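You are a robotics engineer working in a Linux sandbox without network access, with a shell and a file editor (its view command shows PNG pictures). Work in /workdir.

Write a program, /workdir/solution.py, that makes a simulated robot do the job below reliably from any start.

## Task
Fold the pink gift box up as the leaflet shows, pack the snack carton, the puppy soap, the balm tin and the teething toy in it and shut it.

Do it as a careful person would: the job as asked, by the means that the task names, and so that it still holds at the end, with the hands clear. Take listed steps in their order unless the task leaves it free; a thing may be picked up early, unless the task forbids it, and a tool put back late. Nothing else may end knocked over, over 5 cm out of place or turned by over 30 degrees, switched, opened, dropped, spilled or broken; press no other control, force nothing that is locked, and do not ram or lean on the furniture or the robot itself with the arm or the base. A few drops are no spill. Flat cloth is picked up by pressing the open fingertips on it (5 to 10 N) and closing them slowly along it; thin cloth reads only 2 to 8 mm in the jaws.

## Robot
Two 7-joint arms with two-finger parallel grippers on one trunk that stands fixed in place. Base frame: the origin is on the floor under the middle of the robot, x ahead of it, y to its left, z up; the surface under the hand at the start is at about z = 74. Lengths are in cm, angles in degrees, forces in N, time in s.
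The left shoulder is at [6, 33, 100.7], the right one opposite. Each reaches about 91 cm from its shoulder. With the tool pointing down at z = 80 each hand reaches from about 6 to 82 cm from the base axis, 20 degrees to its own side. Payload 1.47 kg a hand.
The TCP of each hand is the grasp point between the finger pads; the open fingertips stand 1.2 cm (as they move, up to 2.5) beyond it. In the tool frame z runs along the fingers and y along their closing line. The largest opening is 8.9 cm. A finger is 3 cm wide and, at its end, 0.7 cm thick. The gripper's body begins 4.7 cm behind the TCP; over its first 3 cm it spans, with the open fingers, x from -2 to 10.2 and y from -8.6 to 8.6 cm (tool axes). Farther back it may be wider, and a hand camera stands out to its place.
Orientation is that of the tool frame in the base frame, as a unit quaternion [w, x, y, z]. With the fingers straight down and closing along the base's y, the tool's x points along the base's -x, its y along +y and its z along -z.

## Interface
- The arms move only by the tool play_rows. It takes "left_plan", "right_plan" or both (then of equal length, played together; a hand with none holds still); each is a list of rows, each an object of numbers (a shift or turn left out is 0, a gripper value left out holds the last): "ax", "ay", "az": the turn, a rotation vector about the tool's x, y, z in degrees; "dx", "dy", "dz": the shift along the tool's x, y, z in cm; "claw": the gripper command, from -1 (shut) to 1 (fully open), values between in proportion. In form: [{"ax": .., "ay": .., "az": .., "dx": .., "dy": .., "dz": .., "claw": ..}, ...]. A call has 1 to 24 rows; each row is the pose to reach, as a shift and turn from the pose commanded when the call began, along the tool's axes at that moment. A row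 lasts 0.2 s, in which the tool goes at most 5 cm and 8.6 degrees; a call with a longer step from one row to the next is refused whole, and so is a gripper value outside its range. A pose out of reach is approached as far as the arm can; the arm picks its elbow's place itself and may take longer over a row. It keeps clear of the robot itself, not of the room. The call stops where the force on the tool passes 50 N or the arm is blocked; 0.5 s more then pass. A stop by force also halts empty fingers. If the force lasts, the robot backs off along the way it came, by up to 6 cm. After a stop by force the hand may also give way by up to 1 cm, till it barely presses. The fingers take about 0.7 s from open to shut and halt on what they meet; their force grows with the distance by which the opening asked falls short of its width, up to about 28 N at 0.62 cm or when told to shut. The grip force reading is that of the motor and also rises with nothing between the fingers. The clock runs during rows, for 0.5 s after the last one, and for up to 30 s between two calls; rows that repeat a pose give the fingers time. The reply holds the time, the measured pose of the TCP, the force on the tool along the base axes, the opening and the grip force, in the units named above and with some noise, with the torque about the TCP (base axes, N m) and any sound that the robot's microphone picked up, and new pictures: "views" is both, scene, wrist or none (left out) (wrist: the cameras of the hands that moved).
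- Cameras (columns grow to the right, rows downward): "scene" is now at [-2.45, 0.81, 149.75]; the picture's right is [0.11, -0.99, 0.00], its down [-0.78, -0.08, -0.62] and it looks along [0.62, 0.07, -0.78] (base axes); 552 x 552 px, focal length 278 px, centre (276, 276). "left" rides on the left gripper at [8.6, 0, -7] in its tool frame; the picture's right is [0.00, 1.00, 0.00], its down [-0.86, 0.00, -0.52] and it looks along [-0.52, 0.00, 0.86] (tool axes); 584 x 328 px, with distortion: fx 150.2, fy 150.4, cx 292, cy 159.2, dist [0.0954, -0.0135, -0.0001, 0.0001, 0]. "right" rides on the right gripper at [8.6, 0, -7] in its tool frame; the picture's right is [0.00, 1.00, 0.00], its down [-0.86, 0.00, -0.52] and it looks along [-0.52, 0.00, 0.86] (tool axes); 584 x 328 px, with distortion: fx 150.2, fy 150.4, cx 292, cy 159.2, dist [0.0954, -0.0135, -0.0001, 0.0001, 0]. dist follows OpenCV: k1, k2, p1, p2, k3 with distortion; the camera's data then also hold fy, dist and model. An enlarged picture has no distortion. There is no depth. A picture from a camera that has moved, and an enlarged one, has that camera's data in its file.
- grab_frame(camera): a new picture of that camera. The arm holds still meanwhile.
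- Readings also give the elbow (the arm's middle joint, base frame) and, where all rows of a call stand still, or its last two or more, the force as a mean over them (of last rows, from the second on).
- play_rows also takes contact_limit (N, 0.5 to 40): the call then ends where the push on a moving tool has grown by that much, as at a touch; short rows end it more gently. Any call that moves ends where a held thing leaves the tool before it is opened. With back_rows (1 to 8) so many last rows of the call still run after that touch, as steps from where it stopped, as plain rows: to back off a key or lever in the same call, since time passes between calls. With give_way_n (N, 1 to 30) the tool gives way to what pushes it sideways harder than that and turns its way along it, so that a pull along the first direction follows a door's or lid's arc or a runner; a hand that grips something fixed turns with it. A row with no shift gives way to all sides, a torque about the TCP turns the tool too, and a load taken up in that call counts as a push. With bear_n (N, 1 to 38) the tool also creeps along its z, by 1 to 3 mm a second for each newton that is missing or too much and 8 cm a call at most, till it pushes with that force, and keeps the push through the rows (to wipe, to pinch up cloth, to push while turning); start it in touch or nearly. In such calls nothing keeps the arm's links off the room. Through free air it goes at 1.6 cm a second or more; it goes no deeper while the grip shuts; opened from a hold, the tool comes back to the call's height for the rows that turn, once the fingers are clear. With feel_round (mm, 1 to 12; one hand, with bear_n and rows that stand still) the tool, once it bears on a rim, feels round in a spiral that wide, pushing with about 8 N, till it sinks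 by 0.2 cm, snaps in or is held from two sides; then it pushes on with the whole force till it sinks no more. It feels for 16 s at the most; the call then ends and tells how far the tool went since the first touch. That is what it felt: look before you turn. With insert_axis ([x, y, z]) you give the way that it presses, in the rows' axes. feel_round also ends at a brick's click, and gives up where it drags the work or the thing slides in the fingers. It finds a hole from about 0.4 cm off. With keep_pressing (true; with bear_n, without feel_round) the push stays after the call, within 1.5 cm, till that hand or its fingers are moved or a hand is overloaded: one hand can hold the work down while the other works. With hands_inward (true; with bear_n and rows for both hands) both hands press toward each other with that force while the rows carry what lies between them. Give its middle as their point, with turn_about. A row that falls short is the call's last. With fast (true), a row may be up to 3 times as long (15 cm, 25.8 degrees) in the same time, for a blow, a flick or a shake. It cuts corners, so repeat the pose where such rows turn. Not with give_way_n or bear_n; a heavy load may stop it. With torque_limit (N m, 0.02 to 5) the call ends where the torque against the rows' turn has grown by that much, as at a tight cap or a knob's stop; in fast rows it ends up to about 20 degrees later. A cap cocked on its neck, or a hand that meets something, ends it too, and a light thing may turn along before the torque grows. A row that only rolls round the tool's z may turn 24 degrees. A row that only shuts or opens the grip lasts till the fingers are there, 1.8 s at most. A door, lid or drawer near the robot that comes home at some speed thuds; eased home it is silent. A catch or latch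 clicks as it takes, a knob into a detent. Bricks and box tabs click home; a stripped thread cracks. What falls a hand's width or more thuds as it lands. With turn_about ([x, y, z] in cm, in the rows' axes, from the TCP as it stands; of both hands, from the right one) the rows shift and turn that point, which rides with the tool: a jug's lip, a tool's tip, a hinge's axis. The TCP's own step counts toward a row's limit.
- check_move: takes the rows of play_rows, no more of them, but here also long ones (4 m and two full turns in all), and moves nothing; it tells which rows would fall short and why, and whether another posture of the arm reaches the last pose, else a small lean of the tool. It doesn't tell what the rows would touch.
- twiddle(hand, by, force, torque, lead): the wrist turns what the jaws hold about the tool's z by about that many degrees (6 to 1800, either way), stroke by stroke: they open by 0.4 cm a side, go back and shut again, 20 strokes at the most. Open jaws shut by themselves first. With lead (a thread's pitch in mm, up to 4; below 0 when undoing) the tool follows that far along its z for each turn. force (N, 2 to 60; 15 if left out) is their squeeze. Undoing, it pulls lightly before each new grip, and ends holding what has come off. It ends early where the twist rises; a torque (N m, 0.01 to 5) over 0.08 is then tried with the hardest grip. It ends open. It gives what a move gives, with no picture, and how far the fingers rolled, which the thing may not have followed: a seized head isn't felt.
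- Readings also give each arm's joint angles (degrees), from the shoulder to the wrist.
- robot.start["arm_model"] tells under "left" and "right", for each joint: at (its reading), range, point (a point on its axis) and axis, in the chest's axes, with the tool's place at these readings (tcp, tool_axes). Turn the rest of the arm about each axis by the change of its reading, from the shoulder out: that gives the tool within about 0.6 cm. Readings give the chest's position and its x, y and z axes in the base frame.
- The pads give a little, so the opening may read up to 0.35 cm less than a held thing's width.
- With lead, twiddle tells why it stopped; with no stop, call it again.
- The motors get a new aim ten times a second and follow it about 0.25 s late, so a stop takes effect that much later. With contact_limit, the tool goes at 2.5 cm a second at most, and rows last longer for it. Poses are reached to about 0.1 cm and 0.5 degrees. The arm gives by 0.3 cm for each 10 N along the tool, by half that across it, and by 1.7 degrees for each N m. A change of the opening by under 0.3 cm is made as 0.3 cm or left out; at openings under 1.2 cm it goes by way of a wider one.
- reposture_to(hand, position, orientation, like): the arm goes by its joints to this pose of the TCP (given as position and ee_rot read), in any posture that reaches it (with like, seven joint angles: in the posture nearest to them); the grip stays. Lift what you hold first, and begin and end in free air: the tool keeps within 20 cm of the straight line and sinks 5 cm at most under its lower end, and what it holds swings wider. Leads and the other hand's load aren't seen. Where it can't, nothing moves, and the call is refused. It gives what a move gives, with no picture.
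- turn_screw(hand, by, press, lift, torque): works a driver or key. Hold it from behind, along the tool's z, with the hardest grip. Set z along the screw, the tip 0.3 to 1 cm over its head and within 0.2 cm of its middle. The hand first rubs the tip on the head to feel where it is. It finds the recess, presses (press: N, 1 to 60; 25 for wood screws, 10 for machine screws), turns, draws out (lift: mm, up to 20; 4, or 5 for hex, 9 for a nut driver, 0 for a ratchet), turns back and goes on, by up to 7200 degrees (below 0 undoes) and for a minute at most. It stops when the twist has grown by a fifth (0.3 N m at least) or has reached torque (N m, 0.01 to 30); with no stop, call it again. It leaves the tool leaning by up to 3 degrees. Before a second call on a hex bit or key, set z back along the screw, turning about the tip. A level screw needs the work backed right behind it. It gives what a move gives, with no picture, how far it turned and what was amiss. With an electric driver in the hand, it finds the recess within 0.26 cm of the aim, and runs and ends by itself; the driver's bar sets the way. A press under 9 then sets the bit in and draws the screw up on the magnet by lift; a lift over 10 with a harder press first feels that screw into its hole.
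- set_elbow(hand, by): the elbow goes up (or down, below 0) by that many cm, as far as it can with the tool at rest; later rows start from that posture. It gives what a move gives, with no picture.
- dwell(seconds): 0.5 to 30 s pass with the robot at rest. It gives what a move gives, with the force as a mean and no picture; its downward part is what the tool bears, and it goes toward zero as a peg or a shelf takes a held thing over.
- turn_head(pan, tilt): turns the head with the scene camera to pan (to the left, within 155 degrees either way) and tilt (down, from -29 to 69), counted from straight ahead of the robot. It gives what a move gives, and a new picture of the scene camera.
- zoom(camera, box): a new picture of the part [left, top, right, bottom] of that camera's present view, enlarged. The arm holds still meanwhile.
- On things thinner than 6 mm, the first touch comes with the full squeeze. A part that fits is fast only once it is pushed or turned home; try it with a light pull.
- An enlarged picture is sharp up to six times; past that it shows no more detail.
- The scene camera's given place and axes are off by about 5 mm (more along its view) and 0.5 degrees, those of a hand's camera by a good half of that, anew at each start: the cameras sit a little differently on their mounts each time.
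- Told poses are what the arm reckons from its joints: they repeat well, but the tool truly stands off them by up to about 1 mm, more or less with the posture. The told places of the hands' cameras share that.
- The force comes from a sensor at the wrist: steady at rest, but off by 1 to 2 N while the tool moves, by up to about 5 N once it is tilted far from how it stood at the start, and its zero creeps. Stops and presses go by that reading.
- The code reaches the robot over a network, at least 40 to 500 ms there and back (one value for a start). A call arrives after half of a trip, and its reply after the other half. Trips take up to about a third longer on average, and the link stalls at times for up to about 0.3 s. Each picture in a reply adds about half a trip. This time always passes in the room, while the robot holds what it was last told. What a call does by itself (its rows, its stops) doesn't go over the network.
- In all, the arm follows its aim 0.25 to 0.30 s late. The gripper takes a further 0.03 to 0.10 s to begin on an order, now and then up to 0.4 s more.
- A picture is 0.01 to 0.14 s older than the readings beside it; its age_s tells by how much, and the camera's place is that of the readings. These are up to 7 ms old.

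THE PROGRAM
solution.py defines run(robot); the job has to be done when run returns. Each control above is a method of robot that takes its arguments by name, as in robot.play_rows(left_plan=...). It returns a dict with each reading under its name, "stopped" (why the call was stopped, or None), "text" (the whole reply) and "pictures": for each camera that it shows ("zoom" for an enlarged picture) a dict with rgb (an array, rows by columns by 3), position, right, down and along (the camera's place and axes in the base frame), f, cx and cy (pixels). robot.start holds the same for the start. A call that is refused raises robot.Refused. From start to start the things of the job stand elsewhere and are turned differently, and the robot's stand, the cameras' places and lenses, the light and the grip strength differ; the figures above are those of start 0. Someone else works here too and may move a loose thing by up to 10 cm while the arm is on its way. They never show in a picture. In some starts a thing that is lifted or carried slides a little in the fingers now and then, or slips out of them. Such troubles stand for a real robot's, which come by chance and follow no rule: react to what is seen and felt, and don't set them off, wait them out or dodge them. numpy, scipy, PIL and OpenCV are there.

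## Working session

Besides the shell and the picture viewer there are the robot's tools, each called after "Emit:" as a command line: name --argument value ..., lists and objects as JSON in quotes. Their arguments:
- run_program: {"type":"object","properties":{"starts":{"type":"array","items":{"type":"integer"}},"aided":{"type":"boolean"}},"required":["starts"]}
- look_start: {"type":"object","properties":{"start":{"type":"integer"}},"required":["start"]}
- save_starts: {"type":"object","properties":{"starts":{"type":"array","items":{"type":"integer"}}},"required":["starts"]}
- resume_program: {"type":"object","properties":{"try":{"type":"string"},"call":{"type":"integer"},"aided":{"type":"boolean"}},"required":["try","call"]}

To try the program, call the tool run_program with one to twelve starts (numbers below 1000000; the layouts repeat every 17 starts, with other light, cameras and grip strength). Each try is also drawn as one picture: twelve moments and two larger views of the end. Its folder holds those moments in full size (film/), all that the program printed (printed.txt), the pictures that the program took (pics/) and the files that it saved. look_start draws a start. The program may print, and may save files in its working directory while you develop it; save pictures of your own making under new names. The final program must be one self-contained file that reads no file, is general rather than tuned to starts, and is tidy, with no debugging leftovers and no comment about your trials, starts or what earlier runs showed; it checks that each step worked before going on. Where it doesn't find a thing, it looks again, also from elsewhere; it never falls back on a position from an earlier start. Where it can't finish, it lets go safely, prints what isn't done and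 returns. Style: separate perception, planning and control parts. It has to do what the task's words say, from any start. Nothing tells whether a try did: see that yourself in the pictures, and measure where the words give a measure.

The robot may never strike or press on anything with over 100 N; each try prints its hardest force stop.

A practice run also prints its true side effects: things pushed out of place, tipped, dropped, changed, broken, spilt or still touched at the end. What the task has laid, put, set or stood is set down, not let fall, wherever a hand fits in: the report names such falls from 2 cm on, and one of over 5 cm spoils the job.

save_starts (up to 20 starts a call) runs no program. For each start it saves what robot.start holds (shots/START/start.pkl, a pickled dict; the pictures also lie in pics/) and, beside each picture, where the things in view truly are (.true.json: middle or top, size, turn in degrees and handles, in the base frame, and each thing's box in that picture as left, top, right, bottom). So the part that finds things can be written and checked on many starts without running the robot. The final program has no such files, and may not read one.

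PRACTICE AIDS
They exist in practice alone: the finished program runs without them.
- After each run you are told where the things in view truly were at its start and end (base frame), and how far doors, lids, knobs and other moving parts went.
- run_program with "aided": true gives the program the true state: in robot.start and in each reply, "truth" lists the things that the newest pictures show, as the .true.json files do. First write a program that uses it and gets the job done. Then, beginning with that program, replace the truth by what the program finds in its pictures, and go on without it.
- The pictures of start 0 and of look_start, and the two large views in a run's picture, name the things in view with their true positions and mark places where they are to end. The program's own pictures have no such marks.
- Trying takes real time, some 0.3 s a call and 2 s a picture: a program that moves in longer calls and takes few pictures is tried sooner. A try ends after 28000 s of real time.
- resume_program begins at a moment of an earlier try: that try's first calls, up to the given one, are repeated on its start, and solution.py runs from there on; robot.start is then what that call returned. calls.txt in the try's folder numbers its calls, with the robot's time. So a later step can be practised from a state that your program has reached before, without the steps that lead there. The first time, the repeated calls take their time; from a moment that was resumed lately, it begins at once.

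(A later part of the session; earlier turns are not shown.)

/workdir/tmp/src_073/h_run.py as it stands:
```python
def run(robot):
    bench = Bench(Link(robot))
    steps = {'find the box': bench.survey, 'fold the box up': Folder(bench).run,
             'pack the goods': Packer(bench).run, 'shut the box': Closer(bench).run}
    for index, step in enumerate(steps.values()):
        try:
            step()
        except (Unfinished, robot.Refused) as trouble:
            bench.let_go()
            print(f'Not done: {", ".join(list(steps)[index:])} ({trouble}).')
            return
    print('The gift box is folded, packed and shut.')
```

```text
truly, parts that move: pink gift box right front ear turns from 90 (shut) to 0 (open) degrees: -0 at the start, -50.2 to 151.5 on the way, 89.5 at the end; pink gift box right outer wall turns from 90 (shut) to 0 (open) degrees: -0 at the start, -0 to 90.5 on the way, 89.6 at the end; pink gift box right wall top turns from 90 (shut) to 0 (open) degrees: 0 at the start, -0.4 to 127.3 on the way, 93.8 at the end; pink gift box front wall turns from 90 (shut) to 0 (open) degrees: 0 at the start, -0.1 to 152.3 on the way, 89.4 at the end; pink gift box right inner wall turns from 90 (shut) to 0 (open) degrees: 0 at the start, 0 to 107.6 on the way, 86.3 at the end; pink gift box right back ear turns from 90 (shut) to 0 (open) degrees: 0 at the start, -32.1 to 147.6 on the way, 89.5 at the end; pink gift box back wall turns from 90 (shut) to 0 (open) degrees: -0 at the start, -0.7 to 149.1 on the way, 91 at the end; pink gift box left front ear turns from 90 (shut) to 0 (open) degrees: -0 at the start, -50.2 to 152.1 on the way, 89.5 at the end
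The gift box is folded, packed and shut.

start 7011: the program ran to its end; ended at 841 s after 384 calls; force stops 0; side effects: none; picture: runs/073_start7011/film.png
truly, at the start (base frame, cm): pink gift box middle [57.5, 24.4, 74.1], turned -43.0 degrees; snack carton middle [60.7, -16.8, 75.8], turned 67.0 degrees; pink gift box inside top [57.8, 24.6, 74.3], turned -43.0 degrees; puppy soap middle [52.9, -17.8, 75.7], turned 74.0 degrees; balm tin middle [65.7, -22.9, 75.7], turned 70.0 degrees; teething toy middle [73.0, -21.6, 75.7], turned 75.0 degrees; pink gift box front wall middle [51.5, 18.0, 74.1], turned to 0.0 degrees (shut 90.0, open 0.0); pink gift box left front ear middle [43.5, 25.7, 74.1], turned to -0.0 degrees (shut 90.0, open 0.0); pink gift box left outer wall middle [48.9, 32.4, 74.1], turned to -0.0 degrees (shut 90.0, open 0.0); pink gift box right front ear middle [59.6, 10.4, 74.1], turned to -0.0 degrees (shut 90.0, open 0.0); pink gift box left wall top middle [46.6, 34.7, 74.1], turned to 0.0 degrees (shut 90.0, open 0.0); pink gift box left inner wall middle [44.3, 36.8, 74.1], turned to 0.0 degrees (shut 90.0, open 0.0); pink gift box right outer wall middle [66.0, 16.3, 74.1], turned to -0.0 degrees (shut 90.0, open 0.0); gift goods board middle [63.0, -19.3, 74.6], turned 70.0 degrees; pink gift box back wall middle [63.5, 30.8, 74.1], turned to -0.0 degrees (shut 90.0, open 0.0); pink gift box left back ear middle [55.4, 38.3, 74.1], turned to 0.0 degrees (shut 90.0, open 0.0)
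truly, at the end (base frame, cm): pink gift box middle [47.8, 14.0, 74.1], turned -93.0 degrees; snack carton middle [49.7, 10.2, 75.3], turned 177.0 degrees; pink gift box inside top [48.2, 14.0, 74.3], turned -93.0 degrees; puppy soap middle [51.5, 17.3, 75.2], turned 86.0 degrees; balm tin middle [47.2, 18.2, 75.2], turned 96.0 degrees; teething toy middle [44.4, 11.5, 75.2], turned 87.0 degrees; pink gift box left wall top middle [48.2, 22.5, 79.9], turned to 94.6 degrees (shut 90.0, open 0.0); pink gift box left front ear middle [44.9, 22.6, 76.9], turned to 89.5 degrees (shut 90.0, open 0.0); pink gift box left outer wall middle [48.2, 22.8, 77.1], turned to 89.6 degrees (shut 90.0, open 0.0); pink gift box left lid wing middle [48.2, 21.6, 77.6], turned to 92.8 degrees (shut 90.0, open 0.0); pink gift box left inner wall middle [48.1, 22.2, 77.0], turned to 85.6 degrees (shut 90.0, open 0.0); pink gift box right wall top middle [47.4, 5.5, 79.9], turned to 93.7 degrees (shut 90.0, open 0.0); pink gift box left back ear middle [51.4, 22.4, 76.9], turned to 89.5 degrees (shut 90.0, open 0.0); pink gift box right outer wall middle [47.4, 5.2, 77.1], turned to 89.6 degrees (shut 90.0, open 0.0); pink gift box right front ear middle [44.1, 5.6, 76.9], turned to 89.5 degrees (shut 90.0, open 0.0); pink gift box right inner wall middle [47.4, 5.8, 77.1], turned to 86.1 degrees (shut 90.0, open 0.0)
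truly, parts that move: pink gift box front wall turns from 90 (shut) to 0 (open) degrees: 0 at the start, -0.2 to 152.5 on the way, 90.1 at the end; pink gift box left front ear turns from 90 (shut) to 0 (open) degrees: -0 at the start, -50.9 to 153.3 on the way, 89.5 at the end; pink gift box left outer wall turns from 90 (shut) to 0 (open) degrees: -0 at the start, -0 to 90.4 on the way, 89.6 at the end; pink gift box right front ear turns from 90 (shut) to 0 (open) degrees: -0 at the start, -50.9 to 152 on the way, 89.5 at the end; pink gift box left wall top turns from 90 (shut) to 0 (open) degrees: 0 at the start, 0 to 128.6 on the way, 94.6 at the end; pink gift box left inner wall turns from 90 (shut) to 0 (open) degrees: 0 at the start, 0 to 108.9 on the way, 85.6 at the end; pink gift box right outer wall turns from 90 (shut) to 0 (open) degrees: -0 at the start, -0.4 to 90.5 on the way, 89.6 at the end; pink gift box back wall turns from 90 (shut) to 0 (open) degrees: -0 at the start, -0.8 to 154.6 on the way, 90.3 at the end
The gift box is folded, packed and shut.
```

View /workdir/runs/073_start7003/film.png

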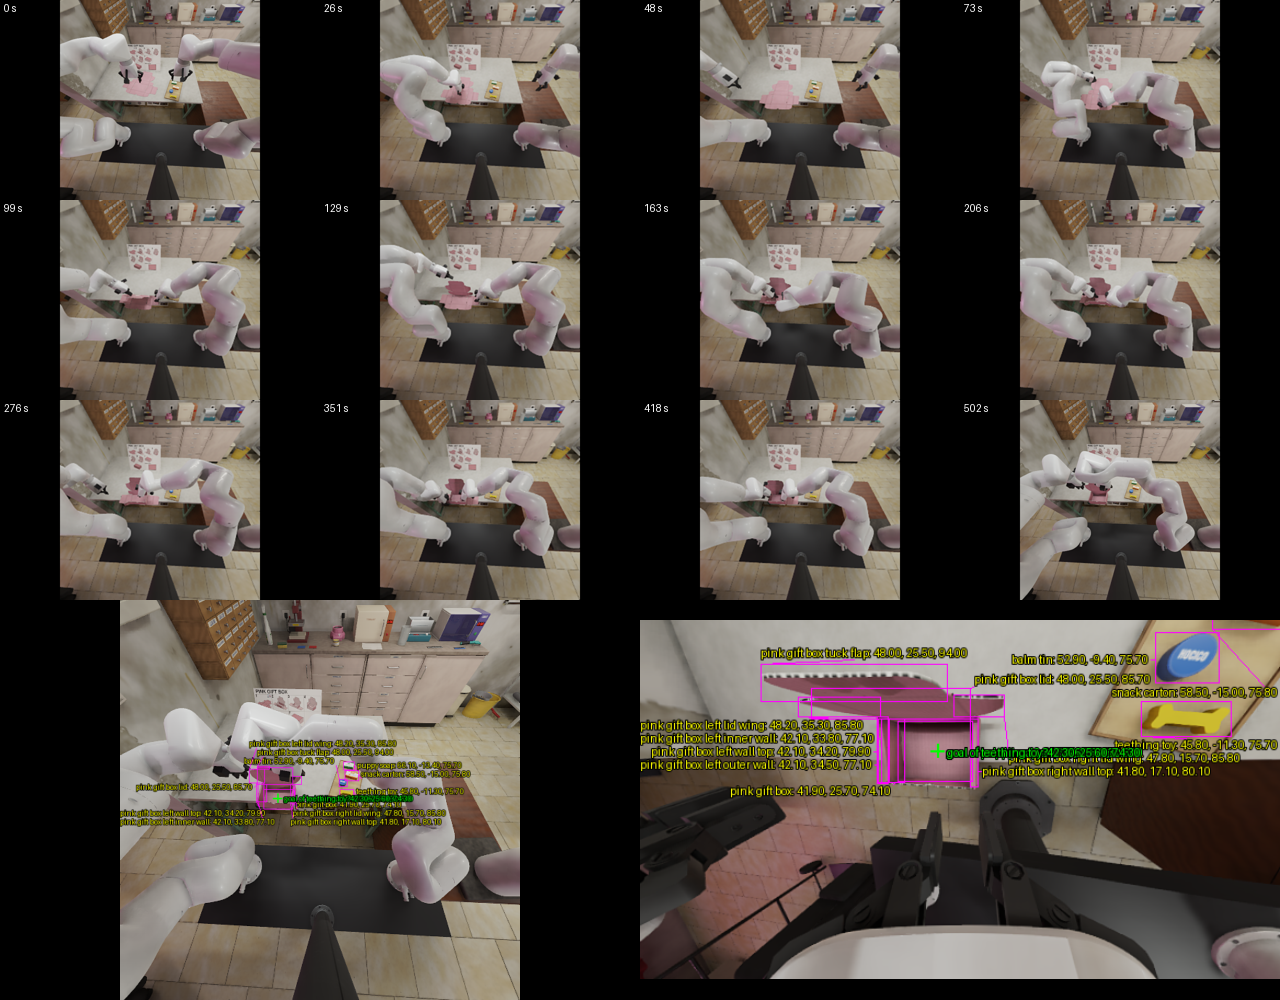

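```bash
cd /workdir && ls runs/073_start7003 runs/073_start7003/pics runs/073_start7003/film && cat runs/073_start7003/printed.txt && tail -90 runs/073_start7003/calls.txt | cut -c1-200
```

```text
runs/073_start7003:
calls.txt
film
film.png
pics
printed.txt
solution.py

runs/073_start7003/film:
00_0s.png
01_26s.png
02_48s.png
03_73s.png
04_99s.png
05_129s.png
06_163s.png
07_206s.png
08_276s.png
09_351s.png
10_418s.png
11_502s.png

runs/073_start7003/pics:
000_left.json
000_left.png
000_right.json
000_right.png
000_scene.json
000_scene.png
007_zoom.json
007_zoom.png
008_zoom.json
008_zoom.png
009_zoom.json
009_zoom.png
012_zoom.json
012_zoom.png
017_zoom.json
017_zoom.png
019_zoom.json
019_zoom.png
023_zoom.json
023_zoom.png
024_zoom.json
024_zoom.png
027_zoom.json
027_zoom.png
031_zoom.json
031_zoom.png
036_zoom.json
036_zoom.png
041_zoom.json
041_zoom.png
042_zoom.json
042_zoom.png
045_zoom.json
045_zoom.png
047_zoom.json
047_zoom.png
060_zoom.json
060_zoom.png
064_zoom.json
064_zoom.png
066_zoom.json
066_zoom.png
070_zoom.json
070_zoom.png
081_zoom.json
081_zoom.png
086_zoom.json
086_zoom.png
089_zoom.json
089_zoom.png
107_zoom.json
107_zoom.png
120_zoom.json
120_zoom.png
131_zoom.json
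131_zoom.png
137_zoom.json
137_zoom.png
140_zoom.json
140_zoom.png
143_zoom.json
143_zoom.png
155_zoom.json
155_zoom.png
166_zoom.json
166_zoom.png
171_zoom.json
171_zoom.png
196_zoom.json
196_zoom.png
204_zoom.json
204_zoom.png
208_zoom.json
208_zoom.png
Not done: fold the box up, pack the goods, shut the box (could not lock the right side).
119 299.5 s play_rows
120 315.1 s dwell
121 317.5 s play_rows
122 318.7 s play_rows
123 320.0 s play_rows
124 320.0 s zoom
125 322.6 s play_rows
126 326.0 s play_rows
127 331.4 s play_rows
128 333.2 s play_rows
129 348.8 s dwell
130 351.1 s play_rows
131 352.5 s play_rows
132 354.4 s play_rows
133 354.5 s zoom
134 359.3 s play_rows
135 360.5 s play_rows
136 363.1 s play_rows
137 365.6 s play_rows
138 365.7 s zoom
139 368.6 s play_rows
140 369.5 s play_rows
141 371.9 s play_rows
142 375.1 s play_rows
143 380.4 s play_rows
144 381.4 s play_rows
145 385.6 s play_rows
146 389.2 s dwell
147 391.1 s play_rows
148 396.5 s play_rows
149 398.3 s play_rows
150 402.4 s play_rows
151 403.2 s play_rows
152 404.6 s play_rows
153 405.7 s play_rows
154 407.7 s play_rows
155 409.3 s play_rows
156 410.7 s play_rows
157 412.1 s play_rows
158 413.4 s play_rows
159 414.6 s play_rows
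160 415.6 s play_rows
161 415.7 s zoom
162 417.5 s play_rows
163 419.1 s play_rows
164 420.0 s play_rows
165 421.4 s play_rows
166 422.3 s play_rows
167 424.4 s play_rows
168 424.5 s zoom
169 425.5 s play_rows
170 428.3 s play_rows
171 429.6 s play_rows
172 429.7 s zoom
173 432.8 s play_rows
174 433.8 s play_rows
175 436.2 s play_rows
176 439.7 s play_rows
177 445.1 s play_rows
178 446.0 s play_rows
179 450.4 s play_rows
180 454.0 s dwell
181 455.9 s play_rows
182 461.3 s play_rows
183 463.1 s play_rows
184 465.7 s play_rows
185 467.1 s play_rows
186 468.4 s play_rows
187 470.2 s play_rows
188 471.8 s play_rows
189 473.8 s play_rows
190 475.2 s play_rows
191 476.1 s play_rows
192 477.5 s play_rows
193 479.3 s play_rows
194 480.9 s play_rows
195 482.9 s play_rows
196 484.2 s play_rows
197 485.2 s play_rows
198 486.6 s play_rows
199 488.4 s play_rows
200 490.0 s play_rows
201 491.9 s play_rows
202 493.3 s play_rows
203 495.3 s play_rows
204 496.3 s play_rows
205 497.8 s play_rows
206 499.4 s play_rows
207 500.4 s play_rows
208 501.8 s play_rows
```

```bash
cd /workdir && wc -l src/* && grep -n "^def \|^class \|    def " src/g_control.py src/h_run.py src/e_planning.py
```

```text
  125 src/a_geometry.py
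  246 src/b_models.py
  377 src/c_perception.py
  345 src/e_planning.py
  819 src/g_control.py
   12 src/h_run.py
 1924 total
src/g_control.py:5:class Hand:
src/g_control.py:8:    def __init__(self, link, side):
src/g_control.py:14:    def reading(self, what):
src/g_control.py:17:    def pose(self):
src/g_control.py:21:    def joints(self):
src/g_control.py:24:    def hull(self):
src/g_control.py:27:    def resync(self):
src/g_control.py:31:    def _encode(self, row):
src/g_control.py:36:    def move(self, way, step=4.0, turn=7.5, carrying=False, **options):
src/g_control.py:54:    def shift(self, by, **options):
src/g_control.py:57:    def set_opening(self, w):
src/g_control.py:61:    def withdraw(self, distance):
src/g_control.py:65:    def rise_to(self, height):
src/g_control.py:70:    def bear(self, force, direction=-Z, way=(Pose(),) * 4, **options):
src/g_control.py:74:    def hold_down(self, force):
src/g_control.py:77:    def travel(self, goal, **options):
src/g_control.py:88:    def reposture(self, goal):
src/g_control.py:101:    def untwist(self):
src/g_control.py:108:class Link:
src/g_control.py:111:    def __init__(self, robot):
src/g_control.py:119:    def call(self, control, **arguments):
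src/g_control.py:126:    def wait(self, seconds):
src/g_control.py:129:    def look(self, name, points, margin=3):
src/g_control.py:142:class Bench:
src/g_control.py:145:    def __init__(self, link):
src/g_control.py:149:    def move(self, side, *way, **options):
src/g_control.py:152:    def travel(self, side, pose):
src/g_control.py:155:    def reposture(self, side, pose):
src/g_control.py:158:    def shift(self, side, *by, **options):
src/g_control.py:161:    def pose(self, side):
src/g_control.py:164:    def park(self, side, height=16):
src/g_control.py:169:    def stand_aside(self):
src/g_control.py:175:    def look_at_table(self, camera='scene'):
src/g_control.py:178:    def track(self, *unknown, camera='scene'):
src/g_control.py:183:        def measure(guess):
src/g_control.py:197:    def hover(self, side, pose):
src/g_control.py:206:    def ease(self, side, *way):
src/g_control.py:215:    def in_place(self, slack=1):
src/g_control.py:219:    def pinch_front(self, side):
src/g_control.py:228:    def release_front(self, side):
src/g_control.py:233:    def drag_box(self, place):
src/g_control.py:238:    def bring_box(self, place):
src/g_control.py:247:    def realign(self, slack):
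src/g_control.py:249:        def fetch():
src/g_control.py:256:    def let_go(self):
src/g_control.py:264:    def survey(self):
src/g_control.py:280:    def calibrate(self):
src/g_control.py:303:def insist(what, step, tries=3):
src/g_control.py:309:class Folder:
src/g_control.py:312:    def __init__(self, bench):
src/g_control.py:315:    def slide_blank(self):
src/g_control.py:340:    def hold(self, side, u, v, w=0, above=10):
src/g_control.py:342:        def press():
src/g_control.py:352:    def lid_end(self, angle, aside=0):
src/g_control.py:355:    def start_back_wall(self):
src/g_control.py:378:    def set_back_wall(self, overfold=160):
src/g_control.py:392:    def set_front_wall(self, overfold=164):
src/g_control.py:397:        def pose(angle):
src/g_control.py:412:    def fold_ear(self, side, end, overfold=150):
src/g_control.py:416:        def pose(angle):
src/g_control.py:433:    def straighten_back_wall(self):
src/g_control.py:442:    def touch_side_edge(self, side, v):
src/g_control.py:458:    def roll_side(self, side):
src/g_control.py:462:        def roll(v, *stations, **options):
src/g_control.py:481:    def lock_side(self, side):
src/g_control.py:503:    def pinch_side(self, side):
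src/g_control.py:508:    def run(self):
src/g_control.py:551:class Packer:
src/g_control.py:554:    def __init__(self, bench):
src/g_control.py:558:    def search(self, good):
src/g_control.py:572:    def sight(self, good, point, surface=None):
src/g_control.py:577:    def approach(self, slot, found):
src/g_control.py:597:    def pull_clear(self, slot, found):
src/g_control.py:607:    def holds(self):
src/g_control.py:610:    def has_moved(self, found):
src/g_control.py:619:    def pick(self, found, grip):
src/g_control.py:631:    def carry(self, way):
src/g_control.py:634:    def lay(self, slot):
src/g_control.py:656:    def put_aside(self):
src/g_control.py:663:    def is_packed(self, good):
src/g_control.py:672:    def pack(self, good, attempt):
src/g_control.py:688:    def run(self):
src/g_control.py:696:class Closer:
src/g_control.py:699:    def __init__(self, bench):
src/g_control.py:702:    def hold_front(self, side):
src/g_control.py:708:    def fold_wing(self, side):
src/g_control.py:712:        def pose(angle):
src/g_control.py:729:    def fold_flap(self):
src/g_control.py:733:        def pose(angle, w=0):
src/g_control.py:749:    def back_up(self):
src/g_control.py:757:    def tuck_flap(self):
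src/g_control.py:776:    def press_lid(self):
src/g_control.py:781:    def is_shut(self):
src/g_control.py:791:    def shut_lid(self):
src/g_control.py:805:    def run(self):
src/h_run.py:1:def run(robot):
src/e_planning.py:11:def plan_work_place(edge, clutter):
src/e_planning.py:18:def plan_slide(start, goal, edge, clutter):
src/e_planning.py:25:    def frame(point, turned):
src/e_planning.py:28:    def route(spot, rate):
src/e_planning.py:45:def leaning(toward_u, toward_v, camera):
src/e_planning.py:51:def outward(side):
src/e_planning.py:55:def tips_at(point, R, w=0, spot=(0, 0, 0)):
src/e_planning.py:60:def touching_spot(R, corners, normal, softness=0.03):
src/e_planning.py:66:def tips_against(point, normal, R):
src/e_planning.py:71:def holding_pose(side, u, v, w=0):
src/e_planning.py:76:def back_lift_pose(box, angle, aside=0):
src/e_planning.py:90:def back_press_pose(angle, radius=4.6):
src/e_planning.py:98:def front_wall_pose(box, angle):
src/e_planning.py:112:def back_ear_pose(side, angle):
src/e_planning.py:122:def front_ear_pose(side, angle):
src/e_planning.py:136:def side_wall_top(side, v, raised):
src/e_planning.py:140:def side_roll_pose(side, v, raised, rolled, lean, radius=None, lean_v=0, w=4.5, top=None):
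src/e_planning.py:146:    def direction(angle):
src/e_planning.py:169:def side_raise_pose(side, v, raised, lean, lean_v):
src/e_planning.py:175:def side_pinch_pose(side):
src/e_planning.py:179:def front_pinch_pose(side):
src/e_planning.py:183:def with_lid(box, pose):
src/e_planning.py:190:def flap_pose(angle, w=0):
src/e_planning.py:197:def wing_pose(side, angle):
src/e_planning.py:207:def lid_grip_pose(lid, flap, lean, w=None, gap=0.1, radius=3.2):
src/e_planning.py:221:def lid_press_pose(lid):
src/e_planning.py:227:def backstop_pose():
src/e_planning.py:242:def grip_pose(camera, w, pitch, roll):
src/e_planning.py:248:def laying_pose(slot):
src/e_planning.py:252:def fingers_clear(grip, neighbours):
src/e_planning.py:261:def camera_side(pose):
src/e_planning.py:266:def plan_grip(slot, place, neighbours, arm, like=None):
src/e_planning.py:274:    def oddness(choice):
src/e_planning.py:289:def plan_pull(point, neighbours, box):
src/e_planning.py:291:    def room(pull):
src/e_planning.py:298:def gap_to_box(box, poses):
src/e_planning.py:305:def plan_room(box, grip):
src/e_planning.py:307:    def gap(shift):
src/e_planning.py:314:def via_points(start, goal, box, neighbours, shoulder):
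src/e_planning.py:316:    def cost(via):
src/e_planning.py:325:def plan_carry(start, wrist, box, neighbours, arm):
src/e_planning.py:330:    def swing(point):
```

```bash
cd /workdir && sed -n 1,550p src/g_control.py
```

```text
# ======================================================================================================
# Control
# ======================================================================================================

class Hand:
    """Moves one hand through poses in the base frame."""

    def __init__(self, link, side):
        self.link, self.side, self.name = link, side, HAND[side]
        start = link.robot.start
        self.arm = Arm(side, start['arm_model'][self.name], vec(*start['chest position']))
        self.aim = self.pose()

    def reading(self, what):
        return np.array(self.link.readings[f'{self.name}_{what}'], float)

    def pose(self):
        R = Rotation.from_quat(np.roll(self.reading('ee_rot'), -1)).as_matrix()
        return Pose(self.reading('position'), R, float(self.reading('width')))

    def joints(self):
        return self.reading('joint angles')

    def hull(self):
        return self.arm.forearm_hull(self.joints()) + hand_hull(self.pose())

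    def resync(self):
        """Count further moves from where the hand is."""
        self.aim = self.pose()._replace(w=self.aim.w)

    def _encode(self, row):
        values = (*(row.p - self.aim.p) @ self.aim.R, *to_turn(self.aim.R.T @ row.R),
                  np.clip(2 * row.w / OPEN - 1, -1, 1))
        return dict(zip(('dx', 'dy', 'dz', 'ax', 'ay', 'az', 'claw'), np.round(values, 4).tolist()))

    def move(self, way, step=4.0, turn=7.5, carrying=False, **options):
        """Go through poses; False if a touch, the arm's reach or the loss of a load ended the move early."""
        rows = interpolate(self.aim, way, step, turn)
        while rows:
            batch = rows[:24]
            plan = {f'{self.name}_plan': [self._encode(row) for row in batch]}
            reply = self.link.call('play_rows', **plan, **options)
            stop = re.search(r'stopped in row (\d+)', reply['text']) if reply['stopped'] else None
            done = min(int(stop[1]), len(batch)) if stop else len(batch)
            self.aim = batch[done - 1]
            short = norm(self.pose().p - self.aim.p) if 'out of reach' in reply['text'] else 0
            if reply['stopped'] or short or 'bear_n' in options:
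                self.resync()
            if short > 2.5 or reply['stopped'] and (carrying or 'left the tool' not in reply['text']):
                return False
            rows = interpolate(self.aim, rows[done - 1 if stop else done:], step, turn)
        return True

    def shift(self, by, **options):
        return self.move([Pose(self.aim.p + by)], **options)

    def set_opening(self, w):
        self.move([Pose(w=w)] * 2)
        return self.pose().w

    def withdraw(self, distance):
        self.shift(-distance * self.aim.R[:, 2])
        self.resync()

    def rise_to(self, height):
        if self.aim.p[2] < TABLE + height:
            self.shift((TABLE + height - self.aim.p[2]) * Z)
            self.resync()

    def bear(self, force, direction=-Z, way=(Pose(),) * 4, **options):
        """Push with a force, at rest or along a way."""
        return self.move(way, bear_n=force, insert_axis=(direction @ self.aim.R).tolist(), **options)

    def hold_down(self, force):
        self.bear(force, keep_pressing=True, give_way_n=1)

    def travel(self, goal, **options):
        """Go straight through free air, turning the way that the joints' ranges allow."""
        way, joints, here = [Pose(w=goal.w)], self.arm.posture(goal), self.joints()
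        if joints is not None:
            for t in np.linspace(0, 1, int(np.abs(joints - here).max() / 30) + 2)[1:-1]:
                R = self.arm.forward(here + (joints - here) * t)[0].R
                way.append(Pose(self.aim.p + (goal.p - self.aim.p) * t, R))
        arrived = self.move(way + [goal], **options)
        self.resync()
        return arrived

    def reposture(self, goal):
        """Go by the joints to a pose, in an easy posture; needs room around the hand."""
        joints = self.arm.posture(goal)
        if joints is not None:
            quaternion = np.roll(Rotation.from_matrix(goal.R).as_quat(), 1)
            try:
                self.link.call('reposture_to', hand=self.name, position=goal.p.tolist(),
                               orientation=quaternion.tolist(), like=joints.tolist())
            except self.link.robot.Refused:
                pass
            self.resync()
        self.travel(goal)

    def untwist(self):
        """Take up an easy posture again if the arm has drifted far from it; needs room around the hand."""
        joints = self.arm.posture(self.aim)
        if joints is not None and np.abs(joints - self.joints()).max() > 40:
            self.reposture(self.aim)


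class Link:
    """The robot: its latest readings, its hands and its cameras."""

    def __init__(self, robot):
        self.robot, self.readings, self.clicks = robot, robot.start, 0
        self.hands = {side: Hand(self, side) for side in HAND}
        pictures = robot.start['pictures']
        self.cameras = {name: Camera(name, pictures[name], [0.25] * 6) for name in HAND.values()}
        self.cameras['scene'] = Camera('scene', pictures['scene'], (0.5, 0.5, 1, 0.5, 0.5, 0.5))
        self.head = View(self.cameras['scene'], pictures['scene'], []).told

    def call(self, control, **arguments):
        reply = getattr(self.robot, control)(**arguments)
        self.clicks += reply['text'].count('click')
        if 'left_position' in reply:
            self.readings = reply
        return reply

    def wait(self, seconds):
        self.call('dwell', seconds=seconds)

    def look(self, name, points, margin=3):
        """An enlarged view of the points and a margin around them."""
        camera, eye, hull = self.cameras[name], self.head, []
        for hand in self.hands.values():
            if hand.name == name:
                p, R, _ = hand.pose()
                eye = Pose(p + R @ HAND_CAMERA.p, R @ HAND_CAMERA.R)
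            else:
                hull += hand.hull()
        reply = self.call('zoom', camera=name, box=camera.window((points - eye.p) @ eye.R, margin))
        return View(camera, reply['pictures']['zoom'], hull)


class Bench:
    """What all steps share: the hands, and what is known of the table and the box."""

    def __init__(self, link):
        self.link, self.hands = link, link.hands
        self.box = self.edge = self.work = self.clutter = self.table_top = None

    def move(self, side, *way, **options):
        return self.hands[side].move([self.box.pose_to_base(pose) for pose in way], **options)

    def travel(self, side, pose):
        self.hands[side].travel(self.box.pose_to_base(pose))

    def reposture(self, side, pose):
        self.hands[side].reposture(self.box.pose_to_base(pose))

    def shift(self, side, *by, **options):
        self.hands[side].shift(self.box.R @ vec(*by), **options)

    def pose(self, side):
        return self.box.pose_to_local(self.hands[side].pose())

    def park(self, side, height=16):
        self.hands[side].rise_to(height)
        self.travel(side, Pose(vec(side * 27, -4, height), leaning(side * 15, 0, 90 - 60 * side), 0))
        self.hands[side].untwist()

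    def stand_aside(self):
        """Take both hands out of the head's view of the table."""
        for side, hand in self.hands.items():
            hand.rise_to(26)
            hand.reposture(Pose(vec(42, -side * 42, TABLE + 26), leaning(0, 0, -side * 90), OPEN))

    def look_at_table(self, camera='scene'):
        return self.link.look(camera, np.array(list(itertools.product((34, 100), (-35, 58), [TABLE]))))

    def track(self, *unknown, camera='scene'):
        """Measure the box anew; the creases named may be at any angle.

        If it isn't where it was, search the table with the head's camera, then with those of the hands.
        """
        def measure(guess):
            view = self.link.look(camera, np.vstack(guess.outlines()))
            box = measure_box(guess, view, unknown)
            return {agreement(box, view): box}

        fits = measure(self.box)
        for name, enough in (('scene', 0.8), ('right', 0.55), ('left', 0.55)):
            if max(fits) < enough:
                fits.update(measure(search_box(self.box, self.look_at_table(name))))
        if max(fits) < 0.55:
            raise Unfinished('the box is not to be seen as it should be')
        self.box = fits[max(fits)]
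        return self.box

    def hover(self, side, pose):
        """Go to a pose near the box, and follow the box if it was moved meanwhile."""
        for _ in range(4):
            before = self.box
            self.travel(side, pose)
            if norm(self.track().to_base(pose.p) - before.to_base(pose.p)) < 1:
                return
        raise Unfinished('the box does not lie still')

    def ease(self, side, *way):
        """Go gently to where a step begins; False, and back again, if something is in the way."""
        start = self.pose(side)._replace(w=None)
        if self.move(side, *way, step=0.5, contact_limit=10):
            return True
        self.move(side, start, step=1)
        self.track()
        return False

    def in_place(self, slack=1):
        u, v, _ = self.work.to_local(self.box.origin)
        return max(abs(u) / 1.5, abs(v) / 0.4, abs(wrap(self.box.yaw - self.work.yaw)) / 1.2) < slack

    def pinch_front(self, side):
        pose = front_pinch_pose(side)
        self.reposture(side, shifted(pose, side * 10, -1, 9))
        self.hover(side, shifted(pose, 0, 0, 5))
        if self.move(side, pose, step=0.5, contact_limit=5) and self.hands[side].set_opening(0) < 0.7:
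            return True
        self.release_front(side)
        return False

    def release_front(self, side):
        self.shift(side, 0, 0, 0.3)
        self.hands[side].set_opening(front_pinch_pose(side).w)
        self.hands[side].withdraw(6)

    def drag_box(self, place):
        """Slide the box, which the left hand pinches, to a place."""
        self.hands[LEFT].move([place.pose_to_base(self.pose(LEFT))._replace(w=None)], step=0.8, turn=2)
        self.box = self.box.changed(place.place())

    def bring_box(self, place):
        """Take the box by its front wall and slide it to a place."""
        if self.pinch_front(LEFT):
            self.track()
            self.drag_box(place)
            self.release_front(LEFT)
        self.park(LEFT)
        self.track()

    def realign(self, slack):
        """Bring the box back to the work place if it has strayed."""
        def fetch():
            if not self.in_place(slack):
                self.bring_box(self.work)
            return self.in_place(slack)

        insist('bring the box back into place', fetch)

    def let_go(self):
        """Take both hands off whatever they hold, and out of the way."""
        for hand in self.hands.values():
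            hand.resync()
            hand.set_opening(min(OPEN, hand.pose().w + 1.5))
            hand.withdraw(8)
            hand.rise_to(26)

    def survey(self):
        """Find the blank, the table's edge and the place to work at."""
        self.stand_aside()
        view = self.look_at_table()
        self.box = fit_box(search_box(Box({'x': 60, 'y': 0, 'yaw': 0}), view), [view], calibrate=True)
        self.track()
        for _ in range(3):
            view = self.look_at_table()
            self.edge = find_table_edge(view)
            if self.edge:
                self.clutter = Clutter(view, self.box, self.edge)
                self.table_top = chart_table_top(view, self.edge)
                self.work = plan_work_place(self.edge, self.clutter)
                return
        raise Unfinished("the table's edge is not to be seen")

    def calibrate(self):
        """Learn the cameras' mounts from views of the blank, two of them from opposite sides."""
        self.track()
        views, near = [], self.pose(LEFT).R[0, 0] < 0
        for side, u, camera in ((LEFT, 0, 180 * near), (LEFT, 0, 180 * (not near)), (RIGHT, 5, 0)):
            if side == RIGHT:
                self.park(LEFT, 26)
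            self.hands[side].rise_to(26)
            self.travel(side, Pose(vec(u, 5 - u, 26), leaning(0, 0, camera), OPEN))
            views.append(self.link.look(HAND[side], np.vstack(self.box.outlines())))
        self.park(RIGHT, 26)
        views.append(self.link.look('scene', np.vstack(self.box.outlines())))
        mounts = [view.camera.mount for view in views]
        self.box = fit_box(self.box, views, calibrate=True)
        if min(agreement(self.box, view) for view in views) < 0.6:
            for view, mount in zip(views, mounts):
                view.camera.mount = mount
            return False
        self.edge = find_table_edge(self.look_at_table()) or self.edge
        self.work = plan_work_place(self.edge, self.clutter)
        return True


def insist(what, step, tries=3):
    """Repeat a step till its check says that it worked."""
    if not any(step() for _ in range(tries)):
        raise Unfinished(f'could not {what}')


class Folder:
    """Folds the walls of the box up and locks them."""

    def __init__(self, bench):
        self.bench, self.hands, self.wait = bench, bench.hands, bench.link.wait

    def slide_blank(self):
        """Slide the blank to the work place under the open fingertips of the left hand."""
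        bench, hand = self.bench, self.hands[LEFT]
        if bench.in_place():
            return True
        R = leaning(0, 0, 0 if wrap(bench.work.yaw - bench.box.yaw) < -20 else 180)
        bench.hover(LEFT, tips_at(DRAG_POINT + 5 * Z, R, OPEN))
        bench.move(LEFT, tips_at(DRAG_POINT + 0.6 * Z, R, OPEN))
        hand.bear(10)
        for _ in range(8):
            grip, start = bench.pose(LEFT)._replace(w=None), hand.pose()
            if (bench.in_place() or norm((grip.p - DRAG_POINT)[:2]) > 4 or abs(grip.R[1, 0]) > 0.5
                    or abs(hand.joints()[6]) > 140):
                break
            place = plan_slide(bench.box, bench.work, bench.edge, bench.clutter)
            # The wrist gives before the card starts to slide, and the fingertips creep on it.
            leg, turn = place.to_base(grip.p) - start.p, place.yaw - bench.box.yaw
            goal = Pose(start.p + 1.08 * leg + 0.3 * unit(leg), rot(Z, 1.2 * turn) @ start.R)
            hand.bear(10, way=[goal, goal], step=0.6)
            bench.box = bench.box.changed(place.place())
            bench.track()
        hand.rise_to(6)
        bench.track()
        return bench.in_place(1.4)

    def hold(self, side, u, v, w=0, above=10):
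        """Hold the blank down at a spot, coming from before the lid."""
        def press():
            bench.hover(side, shifted(pose, 0, -v - above / 4, above))
            if bench.ease(side, pose):
                self.hands[side].hold_down(30)
                bench.track()
            return norm(bench.pose(side).p - pose.p) < 1

        bench, pose = self.bench, holding_pose(side, u, v, w)
        insist('hold the blank down', press)

    def lid_end(self, angle, aside=0):
        return back_lift_pose(self.bench.box, angle, aside)

    def start_back_wall(self):
        """Tip the blank over the table's edge to get under the lid's end, and raise that."""
        bench = self.bench
        bench.hover(LEFT, shifted(self.lid_end(3, 4), 0, 0, 5))
        tipping = tips_at((4, -9, 0.5), leaning(15, 0, 60))
        bench.hover(RIGHT, shifted(tipping, 0, 0, 6))
        bench.move(LEFT, shifted(self.lid_end(3, 4), 0, 0, 5), self.lid_end(8, 4))
        bench.move(RIGHT, tipping)
        bench.move(RIGHT, shifted(tipping, 0, 0, -0.9), step=0.25)
        bench.move(LEFT, self.lid_end(8), step=1)
        bench.move(RIGHT, shifted(tipping, 0, 0, 0.5), step=0.3)
        self.hands[RIGHT].rise_to(7)
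        pose = holding_pose(RIGHT, 2, 0)
        bench.travel(RIGHT, shifted(pose, 0, 0, 4))
        bench.move(RIGHT, pose)
        self.hands[RIGHT].hold_down(30)
        if bench.track('back')['back'] > 3:
            bench.move(LEFT, *map(self.lid_end, [*sweep(10, 28, 3), *sweep(35, 85, 5), *sweep(80, 30, 10)]))
        else:
            self.hands[LEFT].withdraw(8)
        self.hands[RIGHT].rise_to(6)
        return bench.track('back')['back'] > 25

    def set_back_wall(self, overfold=160):
        """Lay the back wall over till its crease keeps it upright."""
        bench = self.bench
        self.hold(RIGHT, 18.5, 1.3, w=5, above=4)
        down_the_lid = [back_press_pose(128, radius) for radius in (14.5, 12, 8, 4.6)]
        bench.move(LEFT, *map(self.lid_end, sweep(bench.box['back'] - 8, 130, 5)))
        bench.move(LEFT, *down_the_lid, step=1.5)
        bench.move(LEFT, *map(back_press_pose, sweep(130, overfold, 3)))
        self.wait(15)
        bench.move(LEFT, *map(back_press_pose, sweep(overfold - 5, 130, 5)), *down_the_lid[::-1], step=1.5)
        bench.move(LEFT, *map(self.lid_end, sweep(128, 72, 5)))
        bench.box = bench.box.changed({'back': 90, 'left back ear': -18, 'right back ear': -18})
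        return bench.track('back')['back'] > 83

    def set_front_wall(self, overfold=164):
        """Lift the front wall from below and lay it over till its crease keeps it upright."""
        bench = self.bench
        first = max(-12, bench.box['front'] - 25)

        def pose(angle):
            return front_wall_pose(bench.box, angle)

        under = pose(first)
        bench.travel(RIGHT, shifted(under, 0, -2, 10))
        bench.move(RIGHT, shifted(under, 0, -2, 3))
        if bench.move(RIGHT, shifted(under, 0, -2, 0), under, step=0.5, contact_limit=8):
            bench.move(RIGHT, *map(pose, [*sweep(first + 4, 140, 4.7), *sweep(143, overfold, 3)]))
            self.wait(15)
            bench.move(RIGHT, *map(pose, sweep(155, 60, 8)))
            bench.box = bench.box.changed({'front': 90, 'left front ear': -28, 'right front ear': -28})
        bench.shift(RIGHT, 0, -2, 6)
        bench.park(RIGHT, 12)
        return bench.track('front')['front'] > 83

    def fold_ear(self, side, end, overfold=150):
        bench, name = self.bench, f'{HAND[side]} {end} ear'
        first = max(-42, bench.box[name] - 22)

        def pose(angle):
            return (back_ear_pose if end == 'back' else front_ear_pose)(side, angle)

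        offsets = (((8, 1, 8), (5, 1.5, 0.3), (0, 1.5, 0.1)) if end == 'back'
                   else ((0, -1.5, 7), (0, -1.5, 0)))
        above, *way = (shifted(pose(first), side * u, v, z) for u, v, z in offsets)
        bench.travel(side, above)
        if not bench.ease(side, *way):
            return False
        bench.move(side, *map(pose, [*sweep(first, 90, 7), *sweep(95, overfold, 6.2)]))
        self.wait(15)
        bench.move(side, *map(pose, sweep(overfold, 85, 8.2)))
        self.hands[side].withdraw(9)
        bench.shift(side, side * 10, 0, 1)
        bench.box = bench.box.changed({name: 90})
        return bench.track(name)[name] > 78

    def straighten_back_wall(self):
        """Folding its ears pushes the back wall outward; push it upright again."""
        bench = self.bench
        bench.travel(LEFT, self.lid_end(74, 10))
        bench.move(LEFT, self.lid_end(74))
        bench.move(LEFT, self.lid_end(85), self.lid_end(96), step=0.8)
        bench.move(LEFT, self.lid_end(76), self.lid_end(76, 12), step=2)
        return bench.track('back')['back'] > 85

    def touch_side_edge(self, side, v):
        """Bring the back of a finger to the free edge of a side, where that juts over the table."""
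        bench, pose = self.bench, side_roll_pose(side, v, 0, 0, 12)
        bench.travel(side, shifted(pose, side * 1.2, 0, 9))
        bench.move(side, shifted(pose, side * 1.2, 0, 4.2))
        if bench.move(side, shifted(pose, side * 1.2, 0, 0), contact_limit=4, step=0.5):
            bench.move(side, shifted(pose, -side * 0.8, 0, 0), contact_limit=1.5, step=0.1)
            miss = bench.pose(side).p[0] - pose.p[0]
            if abs(miss) < 0.7:
                bench.box = bench.box.changed(dict(zip('xy', bench.box.to_base((miss / 2, 0, 0)))))
                return True
        bench.shift(side, side * 1.5, 0, 0)
        bench.park(side)
        bench.track()
        return False

    def roll_side(self, side):
        """Buckle a side at its top crease, raise the outer wall and roll the inner one in over the ears."""
        bench = self.bench

        def roll(v, *stations, **options):
            bench.move(side, *(side_roll_pose(side, v, *station) for station in stations), **options)

        v = np.clip(-1.9 - bench.edge.to_local(bench.box.to_base((side * 24, 0, 0)))[1], -5.6, -5)
        if not self.touch_side_edge(side, v):
            return False
        roll(v, (3, 3, 12), (7, 9, 12), (10, 17, 10), (12, 27, 3), (13, 40, 0), (13, 55, 0), step=0.4, turn=4)
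        roll(v, (13, 68, 3), (13, 78, 18), (13, 90, 22, 3.2), (12, 110, 30, 3.2), (10, 130, 30, 3.2),
             (8, 140, 30, 3.2), step=0.5, turn=4)
        self.wait(3)
        roll(v, (10, 128, 55, 2.6), step=0.5, turn=4)
        raising = ((v, 22, 55, 0), (-3.5, 40, 55, 0), (-2.5, 55, 48, -5), (-2.5, 72, 33, -10),
                   (-2.5, 87, 18, -15))
        bench.move(side, *(side_raise_pose(side, *station) for station in raising), step=0.4, turn=4)
        roll(-2.5, (88, 120, 15, 3.8, -15, None), (89, 140, 8, 4.0, -15, None),
             (90, 148, 2, 4.4, -15, 3.2, 99), (90, 159, -2, 4.8, -15, 2.6, 98), step=0.3, turn=3)
        bench.box = bench.box.changed({f'{HAND[side]} {part}': 90 for part in SIDE_PARTS})
        return True

    def lock_side(self, side):
        """Squeeze the double wall, rock it till its tabs are over their slots, and press it home."""
        bench, hand, lean, clicks = self.bench, self.hands[side], -2, self.bench.link.clicks
        hand.set_opening(0)
        for rock in (0, 4, 3, -5, 0):
            p, R, w = bench.pose(side)
            rock = -lean if w < 1.3 else rock
            lean += rock
            pivot, turn = p + R[:, 2] * tip_depth(w) + side * w / 2 * X, rot(Y, side * rock)
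            rocked = bench.box.pose_to_base(Pose(pivot + turn @ (p - pivot), turn @ R))
            hand.bear(4, side * bench.box.R[:, 0], [rocked] * 4, turn=1.5)
        if hand.pose().w > 1.2:
            return False
        hand.set_opening(3)
        hand.withdraw(6)
        bench.track()
        on_top = tips_at((side * 8.5, -1.5, 7), leaning(0, -15, 90))
        bench.move(side, shifted(on_top, 0, 0, 1), on_top)
        hand.bear(25, way=[Pose()] * 5)
        hand.withdraw(2)
        return bench.link.clicks > clicks

    def pinch_side(self, side):
        pose = side_pinch_pose(side)
        self.bench.move(side, shifted(pose, 0, -1, 5))
        return self.bench.ease(side, pose) and self.hands[side].set_opening(0) > 0.5

    def run(self):
        bench, left, right = self.bench, self.hands[LEFT], self.hands[RIGHT]
        insist('slide the blank to the edge', self.slide_blank, 6)
        insist('measure the blank', bench.calibrate)
        insist('slide the blank to the edge', self.slide_blank, 6)
        insist('lift the back wall', self.start_back_wall)
        insist('fold the back wall', self.set_back_wall)
        bench.move(LEFT, self.lid_end(72, 12))
        bench.park(LEFT)
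        self.hold(LEFT, 4, 2)
        bench.park(RIGHT)
        insist('fold the front wall', self.set_front_wall)
        for end in ('back', 'front'):
            insist(f'fold the right {end} ear', lambda: self.fold_ear(RIGHT, end))
        bench.park(RIGHT)
        left.withdraw(9)
        bench.park(LEFT)
        bench.track()
        bench.realign(1.5)
        self.hold(RIGHT, 4, 0)
        for end in ('back', 'front'):
            insist(f'fold the left {end} ear', lambda: self.fold_ear(LEFT, end))
        insist('straighten the back wall', self.straighten_back_wall)
        insist('roll the left side in', lambda: self.roll_side(LEFT))
        right.hold_down(6)
        insist('lock the left side', lambda: self.lock_side(LEFT))
        right.withdraw(9)
        bench.park(RIGHT)
        bench.track()
        insist('take hold of the left side', lambda: self.pinch_side(LEFT))
        bench.track()
        insist('roll the right side in', lambda: self.roll_side(RIGHT))
        insist('lock the right side', lambda: self.lock_side(RIGHT))
        bench.work = bench.work.moved(4, 6)
        bench.drag_box(bench.work)
        left.set_opening(3)
        for side in (RIGHT, LEFT):
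            self.hands[side].withdraw(6)
            bench.shift(side, side * 12, -2, 2)
            bench.park(side)
        bench.track()
```

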